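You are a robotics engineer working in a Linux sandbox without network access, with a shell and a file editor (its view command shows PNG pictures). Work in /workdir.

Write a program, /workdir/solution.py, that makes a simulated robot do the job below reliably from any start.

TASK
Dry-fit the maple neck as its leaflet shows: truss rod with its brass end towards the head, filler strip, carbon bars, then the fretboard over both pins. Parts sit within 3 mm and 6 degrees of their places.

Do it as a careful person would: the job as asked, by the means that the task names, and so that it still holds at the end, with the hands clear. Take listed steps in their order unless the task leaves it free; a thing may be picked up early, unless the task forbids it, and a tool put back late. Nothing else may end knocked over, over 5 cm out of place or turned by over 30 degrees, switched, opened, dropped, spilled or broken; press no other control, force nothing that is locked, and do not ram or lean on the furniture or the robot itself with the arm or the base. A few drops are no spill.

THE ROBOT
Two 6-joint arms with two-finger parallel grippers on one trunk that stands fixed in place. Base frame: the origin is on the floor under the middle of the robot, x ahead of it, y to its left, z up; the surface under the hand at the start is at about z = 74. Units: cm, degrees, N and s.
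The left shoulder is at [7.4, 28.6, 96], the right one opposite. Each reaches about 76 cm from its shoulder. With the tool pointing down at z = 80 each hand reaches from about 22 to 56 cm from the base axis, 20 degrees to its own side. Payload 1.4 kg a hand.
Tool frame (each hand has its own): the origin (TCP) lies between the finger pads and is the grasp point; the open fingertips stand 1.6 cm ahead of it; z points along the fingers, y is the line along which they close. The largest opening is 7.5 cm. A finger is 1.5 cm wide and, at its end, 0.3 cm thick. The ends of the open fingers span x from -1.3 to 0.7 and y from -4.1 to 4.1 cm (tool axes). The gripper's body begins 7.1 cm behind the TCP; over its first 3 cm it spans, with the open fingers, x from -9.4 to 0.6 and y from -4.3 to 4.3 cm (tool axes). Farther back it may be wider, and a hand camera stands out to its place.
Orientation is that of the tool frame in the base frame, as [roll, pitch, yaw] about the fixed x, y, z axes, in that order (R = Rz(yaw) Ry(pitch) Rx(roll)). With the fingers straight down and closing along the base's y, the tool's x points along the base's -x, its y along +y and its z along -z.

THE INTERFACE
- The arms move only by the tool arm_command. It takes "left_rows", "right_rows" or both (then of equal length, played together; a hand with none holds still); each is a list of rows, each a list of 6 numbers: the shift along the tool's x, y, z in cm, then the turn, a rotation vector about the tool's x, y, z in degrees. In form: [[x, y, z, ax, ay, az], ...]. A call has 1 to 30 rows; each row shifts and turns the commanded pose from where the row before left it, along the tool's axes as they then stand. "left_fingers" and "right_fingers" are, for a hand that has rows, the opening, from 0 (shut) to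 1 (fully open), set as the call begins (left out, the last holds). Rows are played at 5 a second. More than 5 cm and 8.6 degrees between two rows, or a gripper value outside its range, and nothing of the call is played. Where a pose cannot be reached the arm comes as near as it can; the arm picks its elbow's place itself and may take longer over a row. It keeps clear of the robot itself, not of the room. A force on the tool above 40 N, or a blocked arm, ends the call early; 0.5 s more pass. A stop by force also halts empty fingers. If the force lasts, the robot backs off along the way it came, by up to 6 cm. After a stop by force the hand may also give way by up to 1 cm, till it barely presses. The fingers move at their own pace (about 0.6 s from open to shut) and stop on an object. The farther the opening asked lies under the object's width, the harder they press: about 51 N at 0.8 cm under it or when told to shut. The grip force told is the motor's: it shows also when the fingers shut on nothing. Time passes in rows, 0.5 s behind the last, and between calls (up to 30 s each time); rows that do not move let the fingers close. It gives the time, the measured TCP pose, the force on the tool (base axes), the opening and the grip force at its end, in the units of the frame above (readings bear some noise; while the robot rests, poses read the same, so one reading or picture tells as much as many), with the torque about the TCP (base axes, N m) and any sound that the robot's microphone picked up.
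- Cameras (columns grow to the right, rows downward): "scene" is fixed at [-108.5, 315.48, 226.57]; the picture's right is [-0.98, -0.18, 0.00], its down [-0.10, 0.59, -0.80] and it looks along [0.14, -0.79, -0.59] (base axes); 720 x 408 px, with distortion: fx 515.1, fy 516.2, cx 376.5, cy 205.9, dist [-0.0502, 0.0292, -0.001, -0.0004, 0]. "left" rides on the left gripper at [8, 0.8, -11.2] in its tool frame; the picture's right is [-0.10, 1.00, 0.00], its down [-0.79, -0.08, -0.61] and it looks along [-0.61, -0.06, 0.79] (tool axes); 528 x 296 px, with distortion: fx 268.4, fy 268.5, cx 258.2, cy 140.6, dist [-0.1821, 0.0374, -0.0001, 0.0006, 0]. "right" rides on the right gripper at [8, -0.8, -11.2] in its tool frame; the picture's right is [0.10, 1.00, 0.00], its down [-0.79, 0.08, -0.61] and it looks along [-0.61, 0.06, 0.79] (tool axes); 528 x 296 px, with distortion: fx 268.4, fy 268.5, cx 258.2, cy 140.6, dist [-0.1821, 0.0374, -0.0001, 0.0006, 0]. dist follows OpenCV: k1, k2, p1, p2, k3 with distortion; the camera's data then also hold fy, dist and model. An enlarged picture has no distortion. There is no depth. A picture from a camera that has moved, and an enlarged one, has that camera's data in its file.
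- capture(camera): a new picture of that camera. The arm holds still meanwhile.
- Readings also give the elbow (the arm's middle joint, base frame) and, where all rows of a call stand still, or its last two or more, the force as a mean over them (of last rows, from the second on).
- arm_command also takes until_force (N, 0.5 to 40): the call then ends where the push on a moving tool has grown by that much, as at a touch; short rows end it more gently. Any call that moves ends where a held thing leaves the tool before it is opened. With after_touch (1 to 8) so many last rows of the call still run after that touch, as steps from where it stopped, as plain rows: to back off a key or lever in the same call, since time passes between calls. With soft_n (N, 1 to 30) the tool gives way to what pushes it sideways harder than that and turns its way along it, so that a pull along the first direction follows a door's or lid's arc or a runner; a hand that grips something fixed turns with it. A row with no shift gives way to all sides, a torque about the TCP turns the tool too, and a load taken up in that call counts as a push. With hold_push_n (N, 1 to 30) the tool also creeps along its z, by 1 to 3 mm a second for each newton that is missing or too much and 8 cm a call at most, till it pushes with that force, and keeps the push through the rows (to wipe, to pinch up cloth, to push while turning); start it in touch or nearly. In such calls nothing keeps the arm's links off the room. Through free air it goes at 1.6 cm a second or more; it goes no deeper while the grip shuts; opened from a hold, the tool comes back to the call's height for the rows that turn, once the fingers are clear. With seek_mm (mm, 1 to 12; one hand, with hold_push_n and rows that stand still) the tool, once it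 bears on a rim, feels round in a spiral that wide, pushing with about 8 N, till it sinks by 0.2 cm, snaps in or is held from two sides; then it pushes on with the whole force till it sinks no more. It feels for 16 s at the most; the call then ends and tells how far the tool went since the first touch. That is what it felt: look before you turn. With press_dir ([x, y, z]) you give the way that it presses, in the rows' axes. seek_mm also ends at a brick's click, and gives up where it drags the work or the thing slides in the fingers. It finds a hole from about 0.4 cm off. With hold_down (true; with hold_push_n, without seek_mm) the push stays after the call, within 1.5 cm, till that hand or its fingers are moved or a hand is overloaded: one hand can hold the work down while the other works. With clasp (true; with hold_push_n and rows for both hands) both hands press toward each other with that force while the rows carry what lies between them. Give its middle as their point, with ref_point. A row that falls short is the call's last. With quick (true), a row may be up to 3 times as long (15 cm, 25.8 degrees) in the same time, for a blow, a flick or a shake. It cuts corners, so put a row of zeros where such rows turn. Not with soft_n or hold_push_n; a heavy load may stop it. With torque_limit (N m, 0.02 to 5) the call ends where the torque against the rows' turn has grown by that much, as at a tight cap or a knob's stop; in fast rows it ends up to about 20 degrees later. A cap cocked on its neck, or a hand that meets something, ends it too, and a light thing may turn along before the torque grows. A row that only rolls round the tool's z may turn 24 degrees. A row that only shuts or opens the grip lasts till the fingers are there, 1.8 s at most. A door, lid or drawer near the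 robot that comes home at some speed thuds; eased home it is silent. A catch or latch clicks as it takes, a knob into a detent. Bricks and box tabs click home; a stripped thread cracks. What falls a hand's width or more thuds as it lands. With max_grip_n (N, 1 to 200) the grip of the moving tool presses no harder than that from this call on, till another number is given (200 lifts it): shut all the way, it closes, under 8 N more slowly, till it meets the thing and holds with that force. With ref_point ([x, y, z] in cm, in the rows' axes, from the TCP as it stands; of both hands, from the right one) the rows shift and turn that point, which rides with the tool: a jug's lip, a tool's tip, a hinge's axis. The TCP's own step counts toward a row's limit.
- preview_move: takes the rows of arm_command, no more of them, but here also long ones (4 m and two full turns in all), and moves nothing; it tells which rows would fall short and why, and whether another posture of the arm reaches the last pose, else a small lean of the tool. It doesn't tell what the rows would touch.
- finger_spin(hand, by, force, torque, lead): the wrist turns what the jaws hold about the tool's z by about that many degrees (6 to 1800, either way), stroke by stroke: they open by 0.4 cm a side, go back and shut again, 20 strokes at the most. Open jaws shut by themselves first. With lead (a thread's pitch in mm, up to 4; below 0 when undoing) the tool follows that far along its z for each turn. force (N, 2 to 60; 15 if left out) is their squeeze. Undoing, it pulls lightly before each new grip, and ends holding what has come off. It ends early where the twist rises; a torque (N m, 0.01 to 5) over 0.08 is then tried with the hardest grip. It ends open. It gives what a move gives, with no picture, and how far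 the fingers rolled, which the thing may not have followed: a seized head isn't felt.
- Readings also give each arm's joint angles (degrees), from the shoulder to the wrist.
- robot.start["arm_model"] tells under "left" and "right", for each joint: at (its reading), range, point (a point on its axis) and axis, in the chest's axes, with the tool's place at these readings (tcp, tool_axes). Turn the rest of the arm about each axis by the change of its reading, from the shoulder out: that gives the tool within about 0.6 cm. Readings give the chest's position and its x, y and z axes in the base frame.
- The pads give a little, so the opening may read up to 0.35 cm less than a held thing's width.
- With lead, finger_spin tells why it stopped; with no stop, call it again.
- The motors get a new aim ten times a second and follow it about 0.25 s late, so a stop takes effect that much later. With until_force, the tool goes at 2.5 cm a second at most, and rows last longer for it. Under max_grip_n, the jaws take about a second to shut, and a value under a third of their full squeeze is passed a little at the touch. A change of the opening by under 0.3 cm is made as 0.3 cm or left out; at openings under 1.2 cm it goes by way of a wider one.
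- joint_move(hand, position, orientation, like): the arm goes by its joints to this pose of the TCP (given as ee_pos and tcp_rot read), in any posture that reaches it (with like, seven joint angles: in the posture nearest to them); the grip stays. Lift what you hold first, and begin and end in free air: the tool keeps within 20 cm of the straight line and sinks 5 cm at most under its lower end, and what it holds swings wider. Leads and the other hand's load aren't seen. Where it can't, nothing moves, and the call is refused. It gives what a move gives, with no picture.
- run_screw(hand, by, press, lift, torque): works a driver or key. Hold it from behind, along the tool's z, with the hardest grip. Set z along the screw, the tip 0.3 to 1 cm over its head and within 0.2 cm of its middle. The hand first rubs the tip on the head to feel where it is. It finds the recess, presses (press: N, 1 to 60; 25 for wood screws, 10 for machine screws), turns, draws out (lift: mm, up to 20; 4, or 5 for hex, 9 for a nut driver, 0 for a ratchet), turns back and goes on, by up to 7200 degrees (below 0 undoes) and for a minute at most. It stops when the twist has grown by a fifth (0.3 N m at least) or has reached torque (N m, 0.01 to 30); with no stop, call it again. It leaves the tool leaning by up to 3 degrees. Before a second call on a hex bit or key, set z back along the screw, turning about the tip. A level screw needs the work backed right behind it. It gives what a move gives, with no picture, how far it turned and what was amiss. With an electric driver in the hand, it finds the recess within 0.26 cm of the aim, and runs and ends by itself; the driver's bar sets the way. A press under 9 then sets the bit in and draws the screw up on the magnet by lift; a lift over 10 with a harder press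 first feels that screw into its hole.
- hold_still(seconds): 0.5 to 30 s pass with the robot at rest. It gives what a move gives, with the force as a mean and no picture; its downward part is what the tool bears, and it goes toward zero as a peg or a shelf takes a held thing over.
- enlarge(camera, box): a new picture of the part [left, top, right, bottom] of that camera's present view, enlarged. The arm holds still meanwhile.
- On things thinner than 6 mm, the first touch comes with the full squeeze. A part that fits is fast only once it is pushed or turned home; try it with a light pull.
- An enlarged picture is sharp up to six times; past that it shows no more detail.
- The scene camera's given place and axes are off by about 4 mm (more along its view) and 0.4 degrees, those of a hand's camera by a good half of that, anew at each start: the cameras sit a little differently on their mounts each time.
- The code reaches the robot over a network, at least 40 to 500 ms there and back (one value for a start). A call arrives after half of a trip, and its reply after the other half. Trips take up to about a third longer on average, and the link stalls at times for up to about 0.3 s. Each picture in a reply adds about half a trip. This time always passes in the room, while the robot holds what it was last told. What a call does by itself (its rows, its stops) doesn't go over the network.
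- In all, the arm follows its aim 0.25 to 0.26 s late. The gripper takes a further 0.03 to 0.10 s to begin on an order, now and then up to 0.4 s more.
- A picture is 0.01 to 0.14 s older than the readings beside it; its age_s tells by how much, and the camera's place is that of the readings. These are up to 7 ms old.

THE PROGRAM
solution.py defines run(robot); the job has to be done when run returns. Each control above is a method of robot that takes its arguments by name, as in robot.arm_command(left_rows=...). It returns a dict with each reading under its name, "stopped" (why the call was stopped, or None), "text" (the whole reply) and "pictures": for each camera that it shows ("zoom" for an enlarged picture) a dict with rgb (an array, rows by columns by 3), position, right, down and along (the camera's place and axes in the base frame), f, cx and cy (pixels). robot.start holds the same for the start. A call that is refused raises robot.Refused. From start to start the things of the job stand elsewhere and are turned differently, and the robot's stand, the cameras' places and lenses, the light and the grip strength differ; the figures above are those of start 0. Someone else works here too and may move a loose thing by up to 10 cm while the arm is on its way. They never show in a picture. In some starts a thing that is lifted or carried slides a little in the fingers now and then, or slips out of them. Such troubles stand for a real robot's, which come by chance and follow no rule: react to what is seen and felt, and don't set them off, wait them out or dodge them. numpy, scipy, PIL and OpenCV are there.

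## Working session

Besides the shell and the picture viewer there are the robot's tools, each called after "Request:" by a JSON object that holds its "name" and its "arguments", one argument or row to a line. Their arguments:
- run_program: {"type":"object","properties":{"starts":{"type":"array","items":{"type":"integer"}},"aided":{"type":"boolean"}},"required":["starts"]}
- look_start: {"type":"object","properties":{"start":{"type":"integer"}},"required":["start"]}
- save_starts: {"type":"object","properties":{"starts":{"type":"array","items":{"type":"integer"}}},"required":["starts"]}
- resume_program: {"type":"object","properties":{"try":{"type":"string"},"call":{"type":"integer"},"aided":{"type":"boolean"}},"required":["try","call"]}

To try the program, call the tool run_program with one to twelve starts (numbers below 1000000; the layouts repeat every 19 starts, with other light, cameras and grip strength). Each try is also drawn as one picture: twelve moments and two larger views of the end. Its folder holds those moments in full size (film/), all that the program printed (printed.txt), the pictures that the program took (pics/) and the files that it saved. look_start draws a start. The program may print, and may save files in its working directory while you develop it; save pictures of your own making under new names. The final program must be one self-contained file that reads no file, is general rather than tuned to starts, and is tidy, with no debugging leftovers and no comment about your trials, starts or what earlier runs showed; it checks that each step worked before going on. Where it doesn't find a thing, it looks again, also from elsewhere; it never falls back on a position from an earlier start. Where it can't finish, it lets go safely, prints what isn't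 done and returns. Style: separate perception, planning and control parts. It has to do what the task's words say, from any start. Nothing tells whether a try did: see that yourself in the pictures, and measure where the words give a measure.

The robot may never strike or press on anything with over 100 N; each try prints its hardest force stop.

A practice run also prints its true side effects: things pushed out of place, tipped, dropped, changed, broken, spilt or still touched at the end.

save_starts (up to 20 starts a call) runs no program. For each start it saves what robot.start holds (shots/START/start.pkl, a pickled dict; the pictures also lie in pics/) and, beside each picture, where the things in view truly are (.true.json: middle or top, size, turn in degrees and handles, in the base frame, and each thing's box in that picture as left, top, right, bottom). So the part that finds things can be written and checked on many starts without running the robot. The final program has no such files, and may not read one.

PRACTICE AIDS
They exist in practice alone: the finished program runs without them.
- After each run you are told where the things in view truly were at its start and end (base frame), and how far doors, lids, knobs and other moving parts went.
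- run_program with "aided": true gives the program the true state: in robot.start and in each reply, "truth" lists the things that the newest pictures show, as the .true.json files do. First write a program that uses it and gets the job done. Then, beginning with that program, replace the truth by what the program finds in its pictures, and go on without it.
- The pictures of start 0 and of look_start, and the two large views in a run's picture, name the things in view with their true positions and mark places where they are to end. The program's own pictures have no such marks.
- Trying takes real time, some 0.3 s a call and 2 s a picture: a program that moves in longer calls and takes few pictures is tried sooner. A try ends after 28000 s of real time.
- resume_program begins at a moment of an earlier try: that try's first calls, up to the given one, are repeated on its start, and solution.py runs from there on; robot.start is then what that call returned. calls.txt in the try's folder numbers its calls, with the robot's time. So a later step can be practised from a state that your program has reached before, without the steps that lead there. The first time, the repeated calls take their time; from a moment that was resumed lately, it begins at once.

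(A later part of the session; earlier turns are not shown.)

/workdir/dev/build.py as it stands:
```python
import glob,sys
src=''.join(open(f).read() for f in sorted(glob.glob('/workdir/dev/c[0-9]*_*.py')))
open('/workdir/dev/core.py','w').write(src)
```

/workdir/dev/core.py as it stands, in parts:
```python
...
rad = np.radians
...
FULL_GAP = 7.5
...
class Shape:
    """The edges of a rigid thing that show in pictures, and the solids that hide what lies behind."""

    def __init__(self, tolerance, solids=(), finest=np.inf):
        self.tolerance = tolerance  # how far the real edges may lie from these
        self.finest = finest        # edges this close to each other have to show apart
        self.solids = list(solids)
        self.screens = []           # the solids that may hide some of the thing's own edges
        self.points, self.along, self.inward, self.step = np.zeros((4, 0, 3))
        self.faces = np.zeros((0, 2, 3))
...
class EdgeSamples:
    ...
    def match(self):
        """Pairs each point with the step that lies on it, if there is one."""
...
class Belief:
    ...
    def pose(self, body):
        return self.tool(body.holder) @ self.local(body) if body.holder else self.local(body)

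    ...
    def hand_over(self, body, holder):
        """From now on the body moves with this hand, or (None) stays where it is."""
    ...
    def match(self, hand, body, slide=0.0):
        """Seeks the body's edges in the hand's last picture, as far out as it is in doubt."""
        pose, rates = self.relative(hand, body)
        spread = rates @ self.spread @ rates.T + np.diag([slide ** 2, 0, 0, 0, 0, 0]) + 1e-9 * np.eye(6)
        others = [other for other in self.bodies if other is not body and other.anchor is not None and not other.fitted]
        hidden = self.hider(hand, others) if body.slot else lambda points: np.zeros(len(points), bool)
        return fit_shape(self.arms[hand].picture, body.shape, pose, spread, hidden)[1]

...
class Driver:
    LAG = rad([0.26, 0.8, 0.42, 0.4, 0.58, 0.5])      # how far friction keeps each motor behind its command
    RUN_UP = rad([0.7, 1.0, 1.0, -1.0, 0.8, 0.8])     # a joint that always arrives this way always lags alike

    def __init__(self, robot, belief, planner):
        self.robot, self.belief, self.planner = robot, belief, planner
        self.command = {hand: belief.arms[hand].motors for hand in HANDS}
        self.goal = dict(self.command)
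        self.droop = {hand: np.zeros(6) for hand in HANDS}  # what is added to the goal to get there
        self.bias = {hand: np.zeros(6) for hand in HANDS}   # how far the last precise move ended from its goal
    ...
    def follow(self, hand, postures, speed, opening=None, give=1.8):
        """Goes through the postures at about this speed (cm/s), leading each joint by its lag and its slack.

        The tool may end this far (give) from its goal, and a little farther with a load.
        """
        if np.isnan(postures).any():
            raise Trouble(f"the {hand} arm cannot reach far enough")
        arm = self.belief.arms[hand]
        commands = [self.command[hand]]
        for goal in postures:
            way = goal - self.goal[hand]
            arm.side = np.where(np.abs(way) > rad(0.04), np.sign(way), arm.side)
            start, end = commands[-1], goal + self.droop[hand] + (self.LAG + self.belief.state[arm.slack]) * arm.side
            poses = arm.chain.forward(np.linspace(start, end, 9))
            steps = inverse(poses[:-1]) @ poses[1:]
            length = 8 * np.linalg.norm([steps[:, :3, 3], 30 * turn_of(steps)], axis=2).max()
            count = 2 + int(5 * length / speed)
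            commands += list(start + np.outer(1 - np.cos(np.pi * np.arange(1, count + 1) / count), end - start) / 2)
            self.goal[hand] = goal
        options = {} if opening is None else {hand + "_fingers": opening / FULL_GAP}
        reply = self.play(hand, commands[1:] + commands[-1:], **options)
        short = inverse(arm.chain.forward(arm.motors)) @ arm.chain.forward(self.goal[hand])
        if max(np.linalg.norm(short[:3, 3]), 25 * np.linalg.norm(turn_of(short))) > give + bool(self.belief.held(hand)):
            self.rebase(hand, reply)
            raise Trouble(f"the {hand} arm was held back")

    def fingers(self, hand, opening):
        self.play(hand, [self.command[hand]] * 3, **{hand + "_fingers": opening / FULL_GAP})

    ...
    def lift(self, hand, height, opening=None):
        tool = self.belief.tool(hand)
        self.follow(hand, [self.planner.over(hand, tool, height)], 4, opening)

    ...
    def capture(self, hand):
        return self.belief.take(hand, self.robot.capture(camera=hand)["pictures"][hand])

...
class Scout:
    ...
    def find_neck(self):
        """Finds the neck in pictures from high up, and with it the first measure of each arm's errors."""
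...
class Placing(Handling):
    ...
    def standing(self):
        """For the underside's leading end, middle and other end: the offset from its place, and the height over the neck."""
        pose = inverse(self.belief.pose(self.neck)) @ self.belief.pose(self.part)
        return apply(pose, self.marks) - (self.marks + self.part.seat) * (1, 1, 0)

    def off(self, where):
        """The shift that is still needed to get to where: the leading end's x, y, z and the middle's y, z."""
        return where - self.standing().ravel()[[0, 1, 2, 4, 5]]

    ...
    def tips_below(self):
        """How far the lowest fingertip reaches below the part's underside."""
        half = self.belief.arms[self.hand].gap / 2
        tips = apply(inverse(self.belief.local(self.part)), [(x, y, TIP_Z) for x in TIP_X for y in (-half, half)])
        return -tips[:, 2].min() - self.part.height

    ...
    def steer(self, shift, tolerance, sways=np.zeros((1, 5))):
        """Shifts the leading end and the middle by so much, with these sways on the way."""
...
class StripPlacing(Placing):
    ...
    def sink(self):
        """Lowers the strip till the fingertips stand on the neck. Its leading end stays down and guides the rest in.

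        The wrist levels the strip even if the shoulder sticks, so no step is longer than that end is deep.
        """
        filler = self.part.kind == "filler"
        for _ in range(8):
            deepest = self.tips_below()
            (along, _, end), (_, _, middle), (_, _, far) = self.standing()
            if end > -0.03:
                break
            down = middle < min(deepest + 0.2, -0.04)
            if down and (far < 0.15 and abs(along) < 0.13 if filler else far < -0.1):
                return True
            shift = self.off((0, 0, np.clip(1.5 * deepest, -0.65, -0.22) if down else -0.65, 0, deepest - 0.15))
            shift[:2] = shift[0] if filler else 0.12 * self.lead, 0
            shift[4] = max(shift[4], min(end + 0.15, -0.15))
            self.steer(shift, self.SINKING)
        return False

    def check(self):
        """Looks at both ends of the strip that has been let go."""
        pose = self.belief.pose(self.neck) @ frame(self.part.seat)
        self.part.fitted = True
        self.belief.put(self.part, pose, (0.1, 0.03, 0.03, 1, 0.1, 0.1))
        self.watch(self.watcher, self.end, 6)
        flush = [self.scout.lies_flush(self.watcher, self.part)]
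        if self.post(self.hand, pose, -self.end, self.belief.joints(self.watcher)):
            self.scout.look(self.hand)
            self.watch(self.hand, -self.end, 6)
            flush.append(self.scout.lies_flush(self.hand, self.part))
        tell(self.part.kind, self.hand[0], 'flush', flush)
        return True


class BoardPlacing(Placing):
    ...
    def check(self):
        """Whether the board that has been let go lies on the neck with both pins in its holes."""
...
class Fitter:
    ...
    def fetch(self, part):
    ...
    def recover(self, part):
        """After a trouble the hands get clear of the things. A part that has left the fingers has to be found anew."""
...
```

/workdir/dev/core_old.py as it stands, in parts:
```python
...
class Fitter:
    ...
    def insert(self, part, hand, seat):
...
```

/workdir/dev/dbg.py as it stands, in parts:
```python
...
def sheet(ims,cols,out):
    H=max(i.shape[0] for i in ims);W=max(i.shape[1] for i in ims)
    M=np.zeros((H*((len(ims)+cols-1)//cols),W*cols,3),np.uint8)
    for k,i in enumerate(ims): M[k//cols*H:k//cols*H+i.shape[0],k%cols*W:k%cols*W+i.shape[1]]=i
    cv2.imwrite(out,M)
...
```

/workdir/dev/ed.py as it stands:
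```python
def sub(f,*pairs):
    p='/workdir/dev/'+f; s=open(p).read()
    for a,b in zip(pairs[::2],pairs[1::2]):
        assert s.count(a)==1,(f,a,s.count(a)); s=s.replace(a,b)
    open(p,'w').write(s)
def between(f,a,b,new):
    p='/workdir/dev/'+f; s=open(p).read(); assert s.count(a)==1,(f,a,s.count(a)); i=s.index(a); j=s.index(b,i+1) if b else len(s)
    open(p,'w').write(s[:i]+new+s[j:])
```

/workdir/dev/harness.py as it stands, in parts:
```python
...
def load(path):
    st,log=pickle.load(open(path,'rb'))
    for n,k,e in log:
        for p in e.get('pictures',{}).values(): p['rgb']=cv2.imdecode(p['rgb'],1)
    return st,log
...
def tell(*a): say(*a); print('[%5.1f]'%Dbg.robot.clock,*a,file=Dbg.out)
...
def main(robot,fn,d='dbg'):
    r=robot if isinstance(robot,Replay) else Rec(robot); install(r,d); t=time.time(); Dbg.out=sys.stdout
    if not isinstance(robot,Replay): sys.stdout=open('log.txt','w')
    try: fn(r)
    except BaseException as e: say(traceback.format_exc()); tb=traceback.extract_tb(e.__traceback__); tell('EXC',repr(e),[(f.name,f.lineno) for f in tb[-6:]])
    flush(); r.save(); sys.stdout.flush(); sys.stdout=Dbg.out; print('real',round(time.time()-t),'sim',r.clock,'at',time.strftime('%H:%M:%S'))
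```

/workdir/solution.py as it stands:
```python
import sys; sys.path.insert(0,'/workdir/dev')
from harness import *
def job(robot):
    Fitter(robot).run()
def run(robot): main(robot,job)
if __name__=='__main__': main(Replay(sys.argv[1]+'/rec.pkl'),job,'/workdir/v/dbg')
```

```bash
cd /workdir && cat > /tmp/st.py <<'E'
import re,glob,sys,numpy as np,collections
R=collections.defaultdict(list)
for f in sorted(glob.glob('/workdir/runs/%s*/log.txt'%sys.argv[1])):
    side={'l':np.zeros(6),'r':np.zeros(6)}; pend=None; prev=None
    for l in open(f):
        m=re.match(r'\s+go (.) .*dq \[(.*?)\] eq \[(.*?)\]',l)
        if m:
            h=m.group(1); dq,eq=(np.array(m.group(k).split(),float) for k in (2,3)); pend=(h,dq,eq); continue
        m=re.match(r'\[.*?\] (\S+) \S\S \[',l)
        if m and pend:
            h,dq,eq=pend; w=m.group(1); pend=None
            s=side[h].copy()
            if w.endswith('hover'): side[h]=np.array([1,1,1,-1,1,1.]); continue
            if w.endswith('withdraw'): continue
            for j in range(6):
                if abs(dq[j])>=0.2 and s[j]: R[(w.split('/')[-1] if w.split('/')[-1] in('settle','sink','butt') else 'zig',j,'rev' if dq[j]*s[j]<0 else 'fwd')].append(eq[j]*np.sign(dq[j]))
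            side[h]=np.where(np.abs(dq)>=0.15,np.sign(dq),np.where(np.abs(dq)>0.01,0,s))
            if w in('enter','first_pin','second_pin'): side[h]*=np.array([0,1,1,0,0,0])
for w in ('settle','butt','sink','zig'):
    print(w)
    for j in range(6): print('  j',j+1,*['%s n%3d med %.2f mean %.2f sd %.2f |'%(k,len(R[w,j,k]),np.median(R[w,j,k]),np.mean(R[w,j,k]),np.std(R[w,j,k])) for k in('fwd','rev') if R[w,j,k]])
E
python3 /tmp/st.py 023
```

```text
settle
  j 1 fwd n 37 med 0.00 mean -0.01 sd 0.16 | rev n 12 med -0.15 mean -0.13 sd 0.11 |
  j 2 fwd n 27 med -0.20 mean -0.12 sd 0.21 | rev n 11 med -0.30 mean -0.27 sd 0.07 |
  j 3 fwd n 27 med -0.30 mean -0.31 sd 0.27 | rev n 15 med -0.30 mean -0.31 sd 0.15 |
  j 4 fwd n 67 med -0.10 mean -0.11 sd 0.25 | rev n 13 med 0.00 mean 0.01 sd 0.26 |
  j 5 fwd n 50 med -0.10 mean -0.07 sd 0.17 | rev n 24 med 0.00 mean -0.01 sd 0.19 |
  j 6 fwd n 47 med 0.00 mean 0.02 sd 0.16 | rev n 26 med 0.10 mean 0.04 sd 0.23 |
butt
  j 1 fwd n  4 med -0.60 mean -0.60 sd 0.16 |
  j 2 fwd n  7 med -0.30 mean -0.24 sd 0.19 | rev n 13 med -0.40 mean -0.32 sd 0.19 |
  j 3 fwd n 11 med -0.40 mean -0.49 sd 0.22 | rev n  5 med -0.40 mean -0.40 sd 0.09 |
  j 4 fwd n  4 med -0.80 mean -0.88 sd 0.27 |
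  j 5 fwd n  3 med -1.00 mean -1.10 sd 0.29 | rev n  1 med -0.30 mean -0.30 sd 0.00 |
  j 6 fwd n  2 med -0.10 mean -0.10 sd 0.10 |
sink
  j 1 fwd n 87 med -0.20 mean -0.22 sd 0.19 | rev n 49 med -0.10 mean -0.11 sd 0.13 |
  j 2 fwd n212 med -0.70 mean -0.80 sd 0.48 | rev n 16 med -0.10 mean -0.13 sd 0.17 |
  j 3 fwd n137 med -0.30 mean -0.36 sd 0.28 | rev n 27 med -0.30 mean -0.26 sd 0.32 |
  j 4 fwd n217 med -0.80 mean -0.87 sd 0.50 | rev n  7 med -0.10 mean -0.07 sd 0.31 |
  j 5 fwd n123 med -0.60 mean -0.67 sd 0.55 | rev n 60 med -0.20 mean -0.07 sd 0.43 |
  j 6 fwd n114 med -0.40 mean -0.41 sd 0.34 | rev n 45 med 0.00 mean -0.03 sd 0.22 |
zig
  j 1 fwd n 35 med 0.00 mean 0.02 sd 0.14 | rev n 37 med 0.10 mean 0.05 sd 0.14 |
  j 2 fwd n 64 med -0.20 mean -0.14 sd 0.25 | rev n 19 med -0.10 mean 0.01 sd 0.31 |
  j 3 fwd n 42 med -0.40 mean -0.40 sd 0.34 | rev n  8 med -0.30 mean -0.28 sd 0.12 |
  j 4 fwd n 73 med 0.10 mean -0.10 sd 0.60 | rev n  7 med -0.10 mean 0.13 sd 0.37 |
  j 5 fwd n 39 med 0.10 mean 0.02 sd 0.29 | rev n 46 med 0.00 mean -0.04 sd 0.27 |
  j 6 fwd n 40 med -0.10 mean -0.09 sd 0.16 | rev n 26 med 0.00 mean 0.03 sd 0.15 |
```

```bash
cd /workdir && cat > /tmp/cl.py <<'E'
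import pickle,sys,glob,numpy as np
np.set_printoptions(suppress=True,precision=2,linewidth=170)
for d in sorted(glob.glob('/workdir/runs/%s*'%sys.argv[1]))[:7]:
    st,log=pickle.load(open(d+'/rec.pkl','rb')); last={}; rest=None; print(d[-7:])
    pend=None
    for i,(n,k,e) in enumerate(log):
        r=[t['centre'] for t in e.get('truth',[]) if t['name']=='strip rest']
        r=np.array(r[0]) if r else rest
        if n=='arm_command':
            for h in('left','right'):
                if k.get(h+'_fingers')==0 and len(k[h+'_rows'])==3 and e[h+'_finger_gap']<1:
                    print('  ',h[0],'close: tcp',np.array(e[h+'_ee_pos'])-last[h+'_ee_pos'],'q',np.array(e[h+'_joint angles'])-last[h+'_joint angles'],'rest',(r-rest)[:2],end=' '); pend=2
            last=e
            if pend==1: print('lift: rest',(r-rest)[:2]); pend=None
            if pend==2: pend=1
        rest=r
E
python3 /tmp/cl.py 023
```

```text
start31
   r close: tcp [-0.03 -0.07 -0.05] q [-0.1  0.2  0.   0.   0.   0.  -0.1] rest [0. 0.] lift: rest [-0.2  0. ]
   r close: tcp [ 0.01 -0.01 -0.01] q [-0.1  0.   0.   0.   0.   0.  -0.1] rest [0. 0.] lift: rest [-0.2 -0.1]
   r close: tcp [-0.04 -0.04 -0.05] q [ 0.   0.   0.   0.2 -0.2  0.   0. ] rest [0. 0.] lift: rest [-0.2  0. ]
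   r close: tcp [-0.01  0.02  0.  ] q [ 0.   0.   0.   0.  -0.1  0.   0.4] rest [0. 0.] lift: rest [-0.2  0. ]
start32
   r close: tcp [-0.05  0.01 -0.01] q [ 0.   0.   0.   0.   0.1  0.  -0.1] rest [0.1 0. ] lift: rest [-0.2  0. ]
   r close: tcp [-0.02 -0.04 -0.13] q [0.1 0.1 0.  0.  0.  0.1 0.1] rest [0.1 0. ] lift: rest [-0.1 -0.1]
   r close: tcp [-0.02 -0.02 -0.02] q [0.  0.1 0.  0.  0.  0.  0. ] rest [0. 0.] lift: rest [-0.2  0. ]
   r close: tcp [-0.02 -0.02 -0.08] q [0.  0.1 0.  0.  0.  0.1 0.1] rest [0. 0.] lift: rest [-0.2 -0.1]
start33
   r close: tcp [-0.12  0.01 -0.04] q [0.3 0.1 0.  0.  0.  0.3 0.5] rest [0. 0.] lift: rest [-0.1  0. ]
   l close: tcp [-0.03  0.04 -0.07] q [ 0.   0.   0.   0.3 -0.4  0.   0.2] rest [-0.1  0. ] lift: rest [-0.2  0.1]
   r close: tcp [-0.12  0.11  0.  ] q [ 0.4  0.1  0.  -0.1  0.   0.1  0.2] rest [0. 0.] lift: rest [-0.1  0. ]
   r close: tcp [-0.07 -0.06 -0.12] q [ 0.  -0.1  0.   0.4 -0.4  0.1  0.3] rest [ 0.1 -0.1] lift: rest [-0.1  0. ]
start34
   r close: tcp [0.02 0.   0.  ] q [ 0.   0.   0.   0.  -0.1  0.  -0.1] rest [0. 0.] lift: rest [-0.3  0. ]
   r close: tcp [-0.04  0.02 -0.05] q [0.4 0.  0.  0.  0.  0.3 0.2] rest [0. 0.] lift: rest [-0.2 -0.1]
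   r close: tcp [-0.1   0.06 -0.08] q [0.2 0.2 0.  0.  0.1 0.1 0.1] rest [0. 0.] lift: rest [-0.1  0. ]
   r close: tcp [-0.01 -0.01 -0.02] q [0.  0.  0.  0.1 0.  0.  0. ] rest [0. 0.] lift: rest [-0.3 -0.1]
start35
   r close: tcp [ 0.02 -0.04 -0.09] q [ 0.   0.   0.   0.3 -0.5  0.2  0.2] rest [0. 0.] lift: rest [-0.3  0. ]
   r close: tcp [-0.04 -0.03 -0.06] q [ 0.2  0.   0.   0.2 -0.2  0.1  0. ] rest [0. 0.] lift: rest [-0.2 -0.1]
   r close: tcp [-0.13 -0.07 -0.21] q [0.  0.4 0.  0.  0.  0.1 0.1] rest [-0.1  0. ] lift: rest [-0.3  0. ]
   r close: tcp [-0.03 -0.01 -0.05] q [ 0.   0.1  0.  -0.1  0.1 -0.1  0. ] rest [-0.1  0. ] lift: rest [-0.4  0. ]
start36
   r close: tcp [-0.03 -0.02 -0.02] q [ 0.   0.   0.   0.   0.1  0.  -0.1] rest [0. 0.] lift: rest [-0.6 -0.1]
   l close: tcp [ 0.01  0.01 -0.02] q [0.  0.  0.  0.  0.  0.3 0. ] rest [0. 0.] lift: rest [-0.2  0.1]
   l close: tcp [-0.02  0.01 -0.01] q [0.1 0.  0.  0.  0.  0.1 0.1] rest [0. 0.] lift: rest [-0.1  0. ]
   r close: tcp [-0.05 -0.02 -0.05] q [0.  0.1 0.  0.  0.1 0.  0.3] rest [0. 0.] lift: rest [-0.4 -0.1]
start37
   r close: tcp [ 0.02  0.   -0.02] q [ 0.   0.   0.   0.  -0.1  0.   0. ] rest [0. 0.] lift: rest [-0.3 -0.1]
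```

```bash
cd /workdir/dev && cat core.py > /tmp/core023.py && cat > /tmp/e.py <<'E'
from ed import *
sub('c7_control.py','LAG = rad([0.26, 0.8,','LAG = rad([0.3, 0.8,',
'''            start, end = commands[-1], goal + self.droop[hand] + (self.LAG + self.belief.state[arm.slack]) * arm.side
''','''            end = goal + self.droop[hand] + (self.LAG + self.belief.state[arm.slack]) * arm.side
            start = commands[-1] + 0.8 * (end - way - commands[-1])  # the lead comes first, so that all joints start together
''',
'''            commands += list(start + np.outer(1 - np.cos(np.pi * np.arange(1, count + 1) / count), end - start) / 2)
''','''            commands += list(start + np.outer(1 - np.cos(np.pi * np.arange(1, count + 1) / count), end - start) / 2)
''')
between('c9_job.py','        filler = self.part.kind == "filler"\n        for _ in range(8):','    def check(self):\n        """Looks at both ends of the strip','''        filler = self.part.kind == "filler"
        for leeway in np.linspace(0.11, 0.19, 9):
            deepest = self.tips_below()
            (along, _, end), (_, _, middle), (_, _, far) = self.standing()
            if end > -0.03:
                break
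            down, astray = middle < min(deepest + 0.2, -0.04), filler and abs(along) > leeway
            if down and not astray and far < (0.15 if filler else -0.1):
                return True
            end_goal = np.clip(1.5 * deepest, -0.6, -0.22) if down and not astray else -0.6
            # Friction holds a strip back while the fingertips stand on the neck, so they come up to shift it.
            shift = self.off((0, 0, end_goal, 0, deepest + (0.4 if astray else -0.15)))
            shift[:2] = shift[0] if filler else 0.12 * self.lead, 0
            shift[4] = max(shift[4], min(end + 0.15, -0.15))
            self.steer(shift, self.SINKING)
        return False

''')
E
cat ed.py; PYTHONPATH=.:$PYTHONPATH python3 /tmp/e.py && python3 build.py && sed -n '/def sink/,/def check/p' c9_job.py
```

```text
def sub(f,*pairs):
    p='/workdir/dev/'+f; s=open(p).read()
    for a,b in zip(pairs[::2],pairs[1::2]):
        assert s.count(a)==1,(f,a,s.count(a)); s=s.replace(a,b)
    open(p,'w').write(s)
def between(f,a,b,new):
    p='/workdir/dev/'+f; s=open(p).read(); assert s.count(a)==1,(f,a,s.count(a)); i=s.index(a); j=s.index(b,i+1) if b else len(s)
    open(p,'w').write(s[:i]+new+s[j:])
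    def sink(self):
        """Lowers the strip till the fingertips stand on the neck. Its leading end stays down and guides the rest in.

        The wrist levels the strip even if the shoulder sticks, so no step is longer than that end is deep.
        """
        filler = self.part.kind == "filler"
        for leeway in np.linspace(0.11, 0.19, 9):
            deepest = self.tips_below()
            (along, _, end), (_, _, middle), (_, _, far) = self.standing()
            if end > -0.03:
                break
            down, astray = middle < min(deepest + 0.2, -0.04), filler and abs(along) > leeway
            if down and not astray and far < (0.15 if filler else -0.1):
                return True
            end_goal = np.clip(1.5 * deepest, -0.6, -0.22) if down and not astray else -0.6
            # Friction holds a strip back while the fingertips stand on the neck, so they come up to shift it.
            shift = self.off((0, 0, end_goal, 0, deepest + (0.4 if astray else -0.15)))
            shift[:2] = shift[0] if filler else 0.12 * self.lead, 0
            shift[4] = max(shift[4], min(end + 0.15, -0.15))
            self.steer(shift, self.SINKING)
        return False

    def check(self):
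```

```bash
cd /workdir && cat > dev/sol_drop.py <<'E'
import sys; sys.path.insert(0,'/workdir/dev')
from harness import *
class Done(Exception): pass
def job(robot):
    F=Fitter(robot); F.scout.find_neck(); rng=np.random.default_rng(int(abs(robot.start['left_ee_pos'][0])*1000))
    names={'rod':'truss rod','filler':'mahogany filler strip','bar':'carbon bar','board':'slotted fretboard'}
    def truth(part):
        p=F.belief.pose(part)[:3,3]; T=[t for t in robot.last.get('truth',[]) if t['name']==names[part.kind]]
        if not T: return None
        t=min(T,key=lambda t:np.hypot(*(np.array(t['centre'][:2])-p[:2]+[.5,0]))); return t['centre'],t['yaw'],t['tilt']
    def lp(part,height):
        h=part.holder; a=truth(part); z=rng.uniform(2.5,6); F.driver.lift(h,z); F.driver.capture(h); b=truth(part); F.belief.hand_over(part,None)
        F.driver.fingers(h,part.width+0.5); F.driver.fingers(h,FULL_GAP); F.driver.capture(h)
        tell(part.kind,a,'->',b,'->',truth(part)); F.driver.lift(h,4); raise Done
    F.driver.lift_part=lp
    for part in F.parts[:4]:
        try: F.fetch(part)
        except Done: pass
        except Trouble as e: tell('T',e); F.recover(part)
def run(robot): main(robot,job)
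E
cp dev/sol_drop.py solution.py
```

```text
(no output)
```

Request:
{"name": "run_program", "arguments": {
  "starts": [31,33,35,37,40,42],
  "aided": true
}}

```text
start 31: the program ran to its end; ended at 174 s after 127 calls; force stops 0; side effects: none; picture: runs/024_start31/film.png
truly, at the start (base frame, cm): truss rod middle [30.3, -17.3, 75.7], turned -91.0 degrees; mahogany filler strip middle [24.3, -17.1, 75.5], turned -91.0 degrees; carbon bar middle [27.3, -17.3, 75.7], turned -91.0 degrees; carbon bar middle [33.3, -18.2, 75.7], turned -91.0 degrees; slotted fretboard middle [55.8, -10.9, 75.5], turned -89.0 degrees; strip rest middle [28.8, -16.9, 74.7], turned -91.0 degrees; tuner bushing middle [26.5, 25.5, 75.6], turned -5.0 degrees; tuner bushing middle [26.5, 28.7, 75.6], turned -22.0 degrees; fretboard rest middle [55.8, -10.9, 74.6], turned -89.0 degrees; tuner bushing middle [26.5, 31.9, 75.6], turned -39.0 degrees; bushing block middle [26.5, 33.5, 74.8], turned -90.0 degrees; slotted bone nut middle [31.8, 33.5, 74.5], turned -86.0 degrees; tuner bushing middle [26.5, 35.1, 75.6], turned -56.0 degrees
truly, at the end (base frame, cm): truss rod middle [30.3, -17.4, 75.7], turned -91.0 degrees; mahogany filler strip middle [24.4, -17.0, 75.5], turned -91.0 degrees; carbon bar middle [27.2, -17.2, 75.7], turned -92.0 degrees; carbon bar middle [33.3, -18.3, 75.7], turned -91.0 degrees; slotted fretboard middle [55.8, -10.9, 75.5], turned -89.0 degrees; strip rest middle [28.8, -16.9, 74.7], turned -92.0 degrees; fretboard rest middle [55.8, -10.9, 74.6], turned -89.0 degrees; bushing block middle [26.5, 33.5, 74.8], turned -90.0 degrees; neck leaflet middle [71.9, -12.3, 87.3], turned -89.0 degrees
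[ 42.8] rod ([30.2, -17.3, 75.7], -91.0, 1) -> ([30.4, -17.4, 79.6], -92.0, 1) -> ([30.4, -17.4, 75.7], -91.0, 0)
[ 82.1] filler ([24.3, -17.1, 75.5], -92.0, 2) -> ([24.5, -17.1, 79.8], -91.0, 2) -> ([24.4, -17.0, 75.5], -91.0, 0)
[122.8] bar ([27.2, -17.3, 75.7], -91.0, 0) -> ([27.5, -17.2, 81.1], -91.0, 0) -> ([27.2, -17.2, 75.7], -91.0, 65)
[171.1] bar ([33.2, -18.2, 75.7], -91.0, 1) -> ([33.2, -18.3, 80.6], -92.0, 1) -> ([33.3, -18.3, 75.7], -91.0, 0)
real 239 sim 173.6 at 04:40:00

start 33: the program ran to its end; ended at 161 s after 111 calls; force stops 0; side effects: none; picture: runs/024_start33/film.png
truly, at the start (base frame, cm): truss rod middle [30.5, -7.9, 75.7], turned -97.0 degrees; mahogany filler strip middle [24.6, -7.1, 75.5], turned -97.0 degrees; carbon bar middle [27.6, -7.6, 75.7], turned -97.0 degrees; carbon bar middle [33.4, -9.2, 75.7], turned -97.0 degrees; slotted fretboard middle [56.1, -4.4, 75.5], turned -90.0 degrees; strip rest middle [29.1, -7.4, 74.7], turned -97.0 degrees; fretboard rest middle [56.1, -4.4, 74.6], turned -90.0 degrees; slotted bone nut middle [31.8, 38.5, 74.5], turned -86.0 degrees; bushing block middle [26.5, 38.5, 74.8], turned -90.0 degrees
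truly, at the end (base frame, cm): truss rod middle [30.5, -7.9, 75.7], turned -97.0 degrees; mahogany filler strip middle [24.5, -7.2, 75.5], turned -97.0 degrees; carbon bar middle [27.5, -7.5, 75.7], turned -97.0 degrees; carbon bar middle [33.4, -9.1, 75.8], turned -98.0 degrees; slotted fretboard middle [56.1, -4.4, 75.5], turned -90.0 degrees; strip rest middle [29.1, -7.4, 74.7], turned -97.0 degrees; fretboard rest middle [56.1, -4.4, 74.6], turned -90.0 degrees; bushing block middle [26.5, 38.5, 74.8], turned -90.0 degrees; neck leaflet middle [72.3, -11.2, 87.3], turned -92.0 degrees
[ 40.6] rod ([30.6, -7.9, 75.7], -97.0, 0) -> ([30.5, -8.0, 78.8], -97.0, 0) -> ([30.5, -7.9, 75.7], -97.0, 0)
[ 75.2] filler ([24.5, -7.2, 75.5], -97.0, 0) -> ([24.4, -7.1, 78.3], -96.0, 1) -> ([24.5, -7.1, 75.5], -97.0, 0)
[116.9] bar ([27.5, -7.6, 75.7], -97.0, 0) -> ([27.6, -7.5, 81.3], -97.0, 0) -> ([27.4, -7.5, 75.7], -97.0, 0)
[158.2] bar ([33.5, -9.2, 75.7], -97.0, 1) -> ([33.5, -9.1, 78.7], -97.0, 1) -> ([33.4, -9.1, 75.8], -98.0, 1)
real 202 sim 160.6 at 04:39:51

start 35: the program ran to its end; ended at 137 s after 124 calls; force stops 0; side effects: none; picture: runs/024_start35/film.png
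truly, at the start (base frame, cm): truss rod middle [36.8, -11.9, 75.7], turned -93.0 degrees; mahogany filler strip middle [30.8, -11.5, 75.5], turned -93.0 degrees; carbon bar middle [33.8, -11.8, 75.7], turned -93.0 degrees; carbon bar middle [39.8, -13.0, 75.7], turned -93.0 degrees; slotted fretboard middle [60.1, -13.4, 75.5], turned -92.0 degrees; strip rest middle [35.3, -11.5, 74.7], turned -93.0 degrees; tuner bushing middle [31.5, 30.5, 75.6], turned -5.0 degrees; tuner bushing middle [31.5, 33.7, 75.6], turned -22.0 degrees; tuner bushing middle [31.5, 36.9, 75.6], turned -39.0 degrees; fretboard rest middle [60.1, -13.4, 74.6], turned -92.0 degrees; bushing block middle [31.5, 38.5, 74.8], turned -90.0 degrees; tuner bushing middle [31.5, 40.1, 75.6], turned -56.0 degrees; slotted bone nut middle [36.8, 38.5, 74.5], turned -86.0 degrees
truly, at the end (base frame, cm): truss rod middle [36.6, -12.1, 75.6], turned -94.0 degrees; mahogany filler strip middle [30.4, -11.4, 75.5], turned -94.0 degrees; carbon bar middle [33.5, -11.8, 75.7], turned -93.0 degrees; carbon bar middle [39.4, -13.0, 75.7], turned -93.0 degrees; slotted fretboard middle [60.1, -13.4, 75.5], turned -92.0 degrees; strip rest middle [35.0, -11.5, 74.7], turned -94.0 degrees; fretboard rest middle [60.1, -13.4, 74.6], turned -92.0 degrees; tuner bushing middle [31.5, 30.5, 75.6], turned -5.0 degrees; bushing block middle [31.5, 38.5, 74.8], turned -90.0 degrees; neck leaflet middle [77.1, -4.7, 87.3], turned -88.0 degrees
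[ 35.0] rod ([36.7, -11.9, 75.7], -94.0, 1) -> ([36.4, -12.1, 79.9], -94.0, 1) -> ([36.7, -12.1, 75.7], -93.0, 51)
[ 64.5] filler ([30.5, -11.6, 75.5], -93.0, 0) -> ([30.4, -11.5, 79.0], -94.0, 0) -> ([30.4, -11.5, 75.5], -93.0, 0)
[ 97.1] bar ([33.4, -11.8, 75.7], -93.0, 1) -> ([33.4, -11.7, 80.8], -94.0, 2) -> ([33.5, -11.8, 75.7], -93.0, 0)
[134.6] bar ([39.4, -13.0, 75.7], -94.0, 0) -> ([39.3, -13.0, 78.5], -94.0, 0) -> ([39.4, -13.0, 75.7], -93.0, 0)
real 195 sim 136.9 at 04:39:44

start 37: the program ran to its end; ended at 160 s after 116 calls; force stops 0; side effects: none; picture: runs/024_start37/film.png
truly, at the start (base frame, cm): truss rod middle [39.9, -10.4, 75.7], turned -86.0 degrees; mahogany filler strip middle [33.9, -10.8, 75.5], turned -86.0 degrees; carbon bar middle [36.9, -10.7, 75.7], turned -86.0 degrees; carbon bar middle [42.9, -11.0, 75.7], turned -86.0 degrees; slotted fretboard middle [65.9, -14.7, 75.5], turned -87.0 degrees; strip rest middle [38.3, -10.1, 74.7], turned -86.0 degrees; tuner bushing middle [36.5, 25.5, 75.6], turned -5.0 degrees; tuner bushing middle [36.5, 28.7, 75.6], turned -22.0 degrees; tuner bushing middle [36.5, 31.9, 75.6], turned -39.0 degrees; bushing block middle [36.5, 33.5, 74.8], turned -90.0 degrees; tuner bushing middle [36.5, 35.1, 75.6], turned -56.0 degrees; slotted bone nut middle [41.8, 33.5, 74.5], turned -86.0 degrees; fretboard rest middle [65.9, -14.7, 74.6], turned -87.0 degrees; tuner bushing middle [36.5, 38.3, 75.6], turned -73.0 degrees
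truly, at the end (base frame, cm): truss rod middle [39.4, -10.6, 75.7], turned -86.0 degrees; mahogany filler strip middle [33.5, -10.7, 75.5], turned -86.0 degrees; carbon bar middle [36.4, -10.7, 75.7], turned -86.0 degrees; carbon bar middle [42.5, -11.0, 75.7], turned -86.0 degrees; slotted fretboard middle [65.9, -14.7, 75.5], turned -87.0 degrees; strip rest middle [37.9, -10.2, 74.7], turned -86.0 degrees; fretboard rest middle [65.9, -14.7, 74.6], turned -87.0 degrees; bushing block middle [36.5, 33.5, 74.8], turned -90.0 degrees; neck leaflet middle [83.3, -18.1, 87.3], turned -90.0 degrees
[ 48.6] rod ([39.7, -10.4, 75.7], -86.0, 1) -> ([39.5, -10.5, 81.2], -86.0, 1) -> ([39.8, -10.5, 75.7], -86.0, 0)
[ 87.5] filler ([33.4, -10.8, 75.5], -86.0, 3) -> ([33.7, -10.7, 79.0], -86.0, 3) -> ([33.6, -10.7, 75.5], -86.0, 0)
[122.6] bar ([36.5, -10.7, 75.7], -86.0, 0) -> ([36.5, -10.7, 79.2], -86.0, 0) -> ([36.5, -10.7, 75.7], -86.0, 0)
[157.6] bar ([42.4, -11.1, 75.7], -86.0, 0) -> ([42.4, -11.0, 81.4], -86.0, 0) -> ([42.5, -11.0, 75.7], -86.0, 0)
real 216 sim 160.2 at 04:39:37

start 40: the program ran to its end; ended at 162 s after 110 calls; force stops 0; side effects: none; picture: runs/024_start40/film.png
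truly, at the start (base frame, cm): truss rod middle [35.5, -12.4, 75.7], turned -91.0 degrees; mahogany filler strip middle [29.5, -12.2, 75.5], turned -91.0 degrees; carbon bar middle [32.5, -12.4, 75.7], turned -91.0 degrees; carbon bar middle [38.5, -13.2, 75.7], turned -91.0 degrees; slotted fretboard middle [59.7, -13.9, 75.5], turned -92.0 degrees; strip rest middle [34.0, -12.0, 74.7], turned -91.0 degrees; tuner bushing middle [31.5, 25.5, 75.6], turned -5.0 degrees; tuner bushing middle [31.5, 28.7, 75.6], turned -22.0 degrees; tuner bushing middle [31.5, 31.9, 75.6], turned -39.0 degrees; bushing block middle [31.5, 33.5, 74.8], turned -90.0 degrees; tuner bushing middle [31.5, 35.1, 75.6], turned -56.0 degrees; slotted bone nut middle [36.8, 33.5, 74.5], turned -86.0 degrees; fretboard rest middle [59.7, -13.9, 74.6], turned -92.0 degrees; tuner bushing middle [31.5, 38.3, 75.6], turned -73.0 degrees
truly, at the end (base frame, cm): truss rod middle [35.4, -12.4, 75.7], turned -91.0 degrees; mahogany filler strip middle [29.3, -12.0, 75.5], turned -91.0 degrees; carbon bar middle [32.3, -12.3, 75.7], turned -91.0 degrees; carbon bar middle [38.4, -13.2, 75.7], turned -91.0 degrees; slotted fretboard middle [59.7, -13.9, 75.5], turned -92.0 degrees; strip rest middle [33.8, -12.0, 74.7], turned -91.0 degrees; bushing block middle [31.5, 33.5, 74.8], turned -90.0 degrees; slotted bone nut middle [36.8, 33.5, 74.5], turned -86.0 degrees; fretboard rest middle [59.7, -13.9, 74.6], turned -92.0 degrees; gold tuner middle [33.6, 48.5, 76.0], turned -90.0 degrees; neck leaflet middle [76.4, -13.0, 87.3], turned -94.0 degrees
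[ 42.5] rod ([35.4, -12.4, 75.7], -91.0, 1) -> ([35.1, -12.5, 78.3], -91.0, 0) -> ([35.5, -12.4, 75.7], -91.0, 49)
[ 81.6] filler ([29.3, -12.2, 75.5], -91.0, 0) -> ([29.2, -12.1, 78.2], -91.0, 1) -> ([29.3, -12.0, 75.5], -91.0, 0)
[118.7] bar ([38.3, -13.3, 75.7], -91.0, 0) -> ([38.1, -13.2, 80.2], -91.0, 0) -> ([38.4, -13.2, 75.7], -91.0, 67)
[158.4] bar ([32.3, -12.4, 75.7], -91.0, 0) -> ([32.2, -12.4, 78.4], -91.0, 0) -> ([32.3, -12.3, 75.7], -91.0, 0)
real 209 sim 161.4 at 04:39:31

start 42: the program ran to its end; ended at 160 s after 120 calls; force stops 0; side effects: none; picture: runs/024_start42/film.png
truly, at the start (base frame, cm): truss rod middle [39.5, -3.1, 75.7], turned -40.0 degrees; mahogany filler strip middle [35.6, -7.7, 75.5], turned -40.0 degrees; carbon bar middle [37.6, -5.5, 75.7], turned -40.0 degrees; carbon bar middle [42.0, -1.4, 75.7], turned -40.0 degrees; slotted fretboard middle [46.4, 25.8, 75.5], turned -48.0 degrees; fretboard rest middle [46.4, 25.8, 74.6], turned -48.0 degrees; strip rest middle [38.2, -4.1, 74.7], turned -40.0 degrees; neck leaflet middle [61.3, 33.3, 87.3], turned -44.0 degrees
truly, at the end (base frame, cm): truss rod middle [39.0, -2.9, 75.7], turned -40.0 degrees; mahogany filler strip middle [35.2, -7.6, 75.7], turned -41.0 degrees; carbon bar middle [37.3, -5.3, 75.7], turned -40.0 degrees; carbon bar middle [41.8, -1.2, 75.7], turned -40.0 degrees; slotted fretboard middle [46.4, 25.8, 75.5], turned -48.0 degrees; strip rest middle [38.2, -4.1, 74.7], turned -40.0 degrees; fretboard rest middle [46.4, 25.8, 74.6], turned -48.0 degrees; neck leaflet middle [61.3, 33.3, 87.3], turned -44.0 degrees
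[ 41.8] rod ([39.5, -3.1, 75.7], -40.0, 0) -> ([39.0, -2.9, 77.3], -40.0, 1) -> ([39.0, -2.9, 75.7], -40.0, 0)
[ 78.9] filler ([35.5, -7.7, 75.5], -40.0, 0) -> ([35.3, -7.6, 78.9], -41.0, 1) -> ([35.2, -7.6, 75.7], -41.0, 1)
[120.0] bar ([37.6, -5.4, 75.7], -40.0, 0) -> ([37.3, -5.2, 78.7], -40.0, 1) -> ([37.3, -5.3, 75.7], -40.0, 0)
[157.4] bar ([42.0, -1.5, 75.7], -40.0, 0) -> ([41.7, -1.3, 77.9], -40.0, 1) -> ([41.8, -1.2, 75.7], -40.0, 0)
real 219 sim 159.5 at 04:39:40
```

```bash
cd /workdir && cat dev/sh.py; for s in 33 39; do grep -B12 "flush" runs/023_start$s/log.txt | grep "pic\|flush\|rims" | cut -c1-80 | tr '\n' ';'; echo; done
```

```text
import sys,cv2; sys.path.insert(0,'/workdir/dev')
from dbg import sheet
d=sys.argv[1]; d=d if d.startswith('v/') else f'runs/{d}/dbg'
ns=[]
for a in sys.argv[2:]:
    if '-' in a: x,y=a.split('-'); ns+=list(range(int(x),int(y)+1))
    else: ns.append(int(a))
ims=[cv2.imread(f'/workdir/{d}/{n:03d}.jpg') for n in ns]
sheet([i for i in ims if i is not None],2 if len(ns)<=4 else 3,'/workdir/v/s.png')
   pic 32 r z2.2 neck 284/1.00 rod 57/1.00;   pic 33 l z2.4 neck 435/0.99 rod 102/1.00/0.99;   pic 34 l z3.6 neck 385/1.00 neck 386/1.00;[ 66.3] rims [np.float64(1.0), np.float64(1.0)];   pic 35 r z1.0 neck 362/1.00 |neck [-0.02 -0.36 -0.16] [-0.39 -0.52  0.08];   pic 36 r z3.0 neck 421/0.99 neck 422/0.99;[ 70.8] rims [np.float64(1.0), np.float64(1.0)];[ 70.8] rod r flush [True, True];   pic 66 l z2.4 neck 262/0.96 fill 57/1.00;   pic 67 r z2.4 neck 547/0.99 fill 105/1.00/1.00;   pic 68 r z3.4 neck 476/1.00 neck 476/1.00;[132.5] rims [np.float64(1.0), np.float64(1.0)];   pic 69 l z1.0 neck 328/0.99;   pic 70 l z2.7 neck 485/1.00 neck 484/1.00;[136.4] rims [np.float64(1.0), np.float64(1.0)];[136.4] filler l flush [True, True];   pic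 100 r z2.2 neck 280/1.00 bar 55/1.00;   pic 101 l z2.7 neck 438/0.98 bar 86/1.00;   pic 102 l z3.4 neck 424/0.99 neck 425/0.99;[210.1] rims [np.float64(1.0), np.float64(1.0)];   pic 103 r z1.0 neck 406/0.98;   pic 104 r z3.0 neck 506/1.00 neck 506/1.00;[214.5] rims [np.float64(1.0), np.float64(1.0)];[214.5] bar r flush [True, True];   pic 135 r z2.2 neck 269/1.00 bar 57/1.00;   pic 136 l z2.7 neck 414/0.98 bar 85/1.00;   pic 137 l z3.7 neck 435/1.00 neck 437/1.00;[281.3] rims [np.float64(1.0), np.float64(1.0)];   pic 138 r z1.0 neck 413/0.98;   pic 139 r z2.9 neck 545/1.00 neck 547/1.00;[285.8] rims [np.float64(1.0), np.float64(1.0)];[285.8] bar r flush [True, True];
   pic 39 r z2.1 neck 283/1.00 rod 54/1.00;   pic 40 l z2.2 neck 382/1.00 rod 104/0.96/0.83;   pic 41 l z3.7 neck 415/1.00 neck 415/1.00;[ 99.5] rims [np.float64(1.0), np.float64(1.0)];   pic 42 r z1.0 neck 384/0.97 |neck [0.03 0.09 0.11] [ 0.4  -0.47  0.22];   pic 43 r z2.7 neck 330/0.98 neck 333/0.98;[104.1] rims [np.float64(1.0), np.float64(1.0)];[104.1] rod r flush [True, True];   pic 145 r z2.1 neck 279/1.00 fill 52/1.00;   pic 146 l z2.5 neck 405/0.99 fill 86/1.00;   pic 147 l z3.5 neck 431/1.00 neck 430/1.00;[293.7] rims [np.float64(1.0), np.float64(1.0)];   pic 148 r z1.0 neck 409/0.97 |neck [0.02 0.03 0.04] [ 0.07 -0.38  0.25];   pic 149 r z2.5 neck 477/0.99 neck 475/0.99;[298.4] rims [np.float64(1.0), np.float64(1.0)];[298.4] filler r flush [True, True];   pic 178 r z2.1 neck 284/1.00 bar 55/1.00;   pic 179 l z2.4 neck 373/0.98 bar 85/0.99;   pic 180 l z3.5 neck 359/1.00 neck 359/1.00;[375.6] rims [np.float64(1.0), np.float64(1.0)];   pic 181 r z1.0 neck 438/0.96;   pic 182 r z3.3 neck 519/1.00 neck 519/1.00;[380.9] rims [np.float64(1.0), np.float64(1.0)];[380.9] bar r flush [True, True];   pic 209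 r z2.1 neck 281/1.00 bar 55/1.00;   pic 210 l z2.6 neck 455/0.97 bar 79/0.99;   pic 211 l z3.4 neck 458/1.00 neck 456/1.00;[461.8] rims [np.float64(1.0), np.float64(1.0)];   pic 212 r z1.0 neck 469/0.98 |neck [0.02 0.13 0.06] [ 0.3  -0.16  0.09];   pic 213 r z3.1 neck 507/0.99 neck 506/0.99;[467.0] rims [np.float64(1.0), np.float64(1.0)];[467.0] bar r flush [True, True];
```

```bash
cd /workdir && cat > dev/raw.py <<'E'
"""raw pictures by debug number: raw.py RUN n n n"""
import sys; sys.path.insert(0,'/workdir/dev')
import pickle,cv2,numpy as np
from dbg import sheet
ims=[]
for a in sys.argv[1:]:
    if '_' in a:
        st,log=pickle.load(open(f'/workdir/runs/{a}/rec.pkl','rb')); P=[list(e['pictures'].values())[0] for n,k,e in log if n in('capture','enlarge')]; continue
    im=cv2.imdecode(P[int(a)-1]['rgb'],1)[::-1,::-1,::-1].copy(); cv2.putText(im,a,(4,14),0,.5,(0,255,255)); ims.append(im)
sheet(ims,2 if len(ims)<=4 else 3,'/workdir/v/s.png')
E
python3 dev/raw.py 023_start33 34 36 68 70 102 104 023_start39 41 43 147 149 180 182
```

```text
(no output)
```

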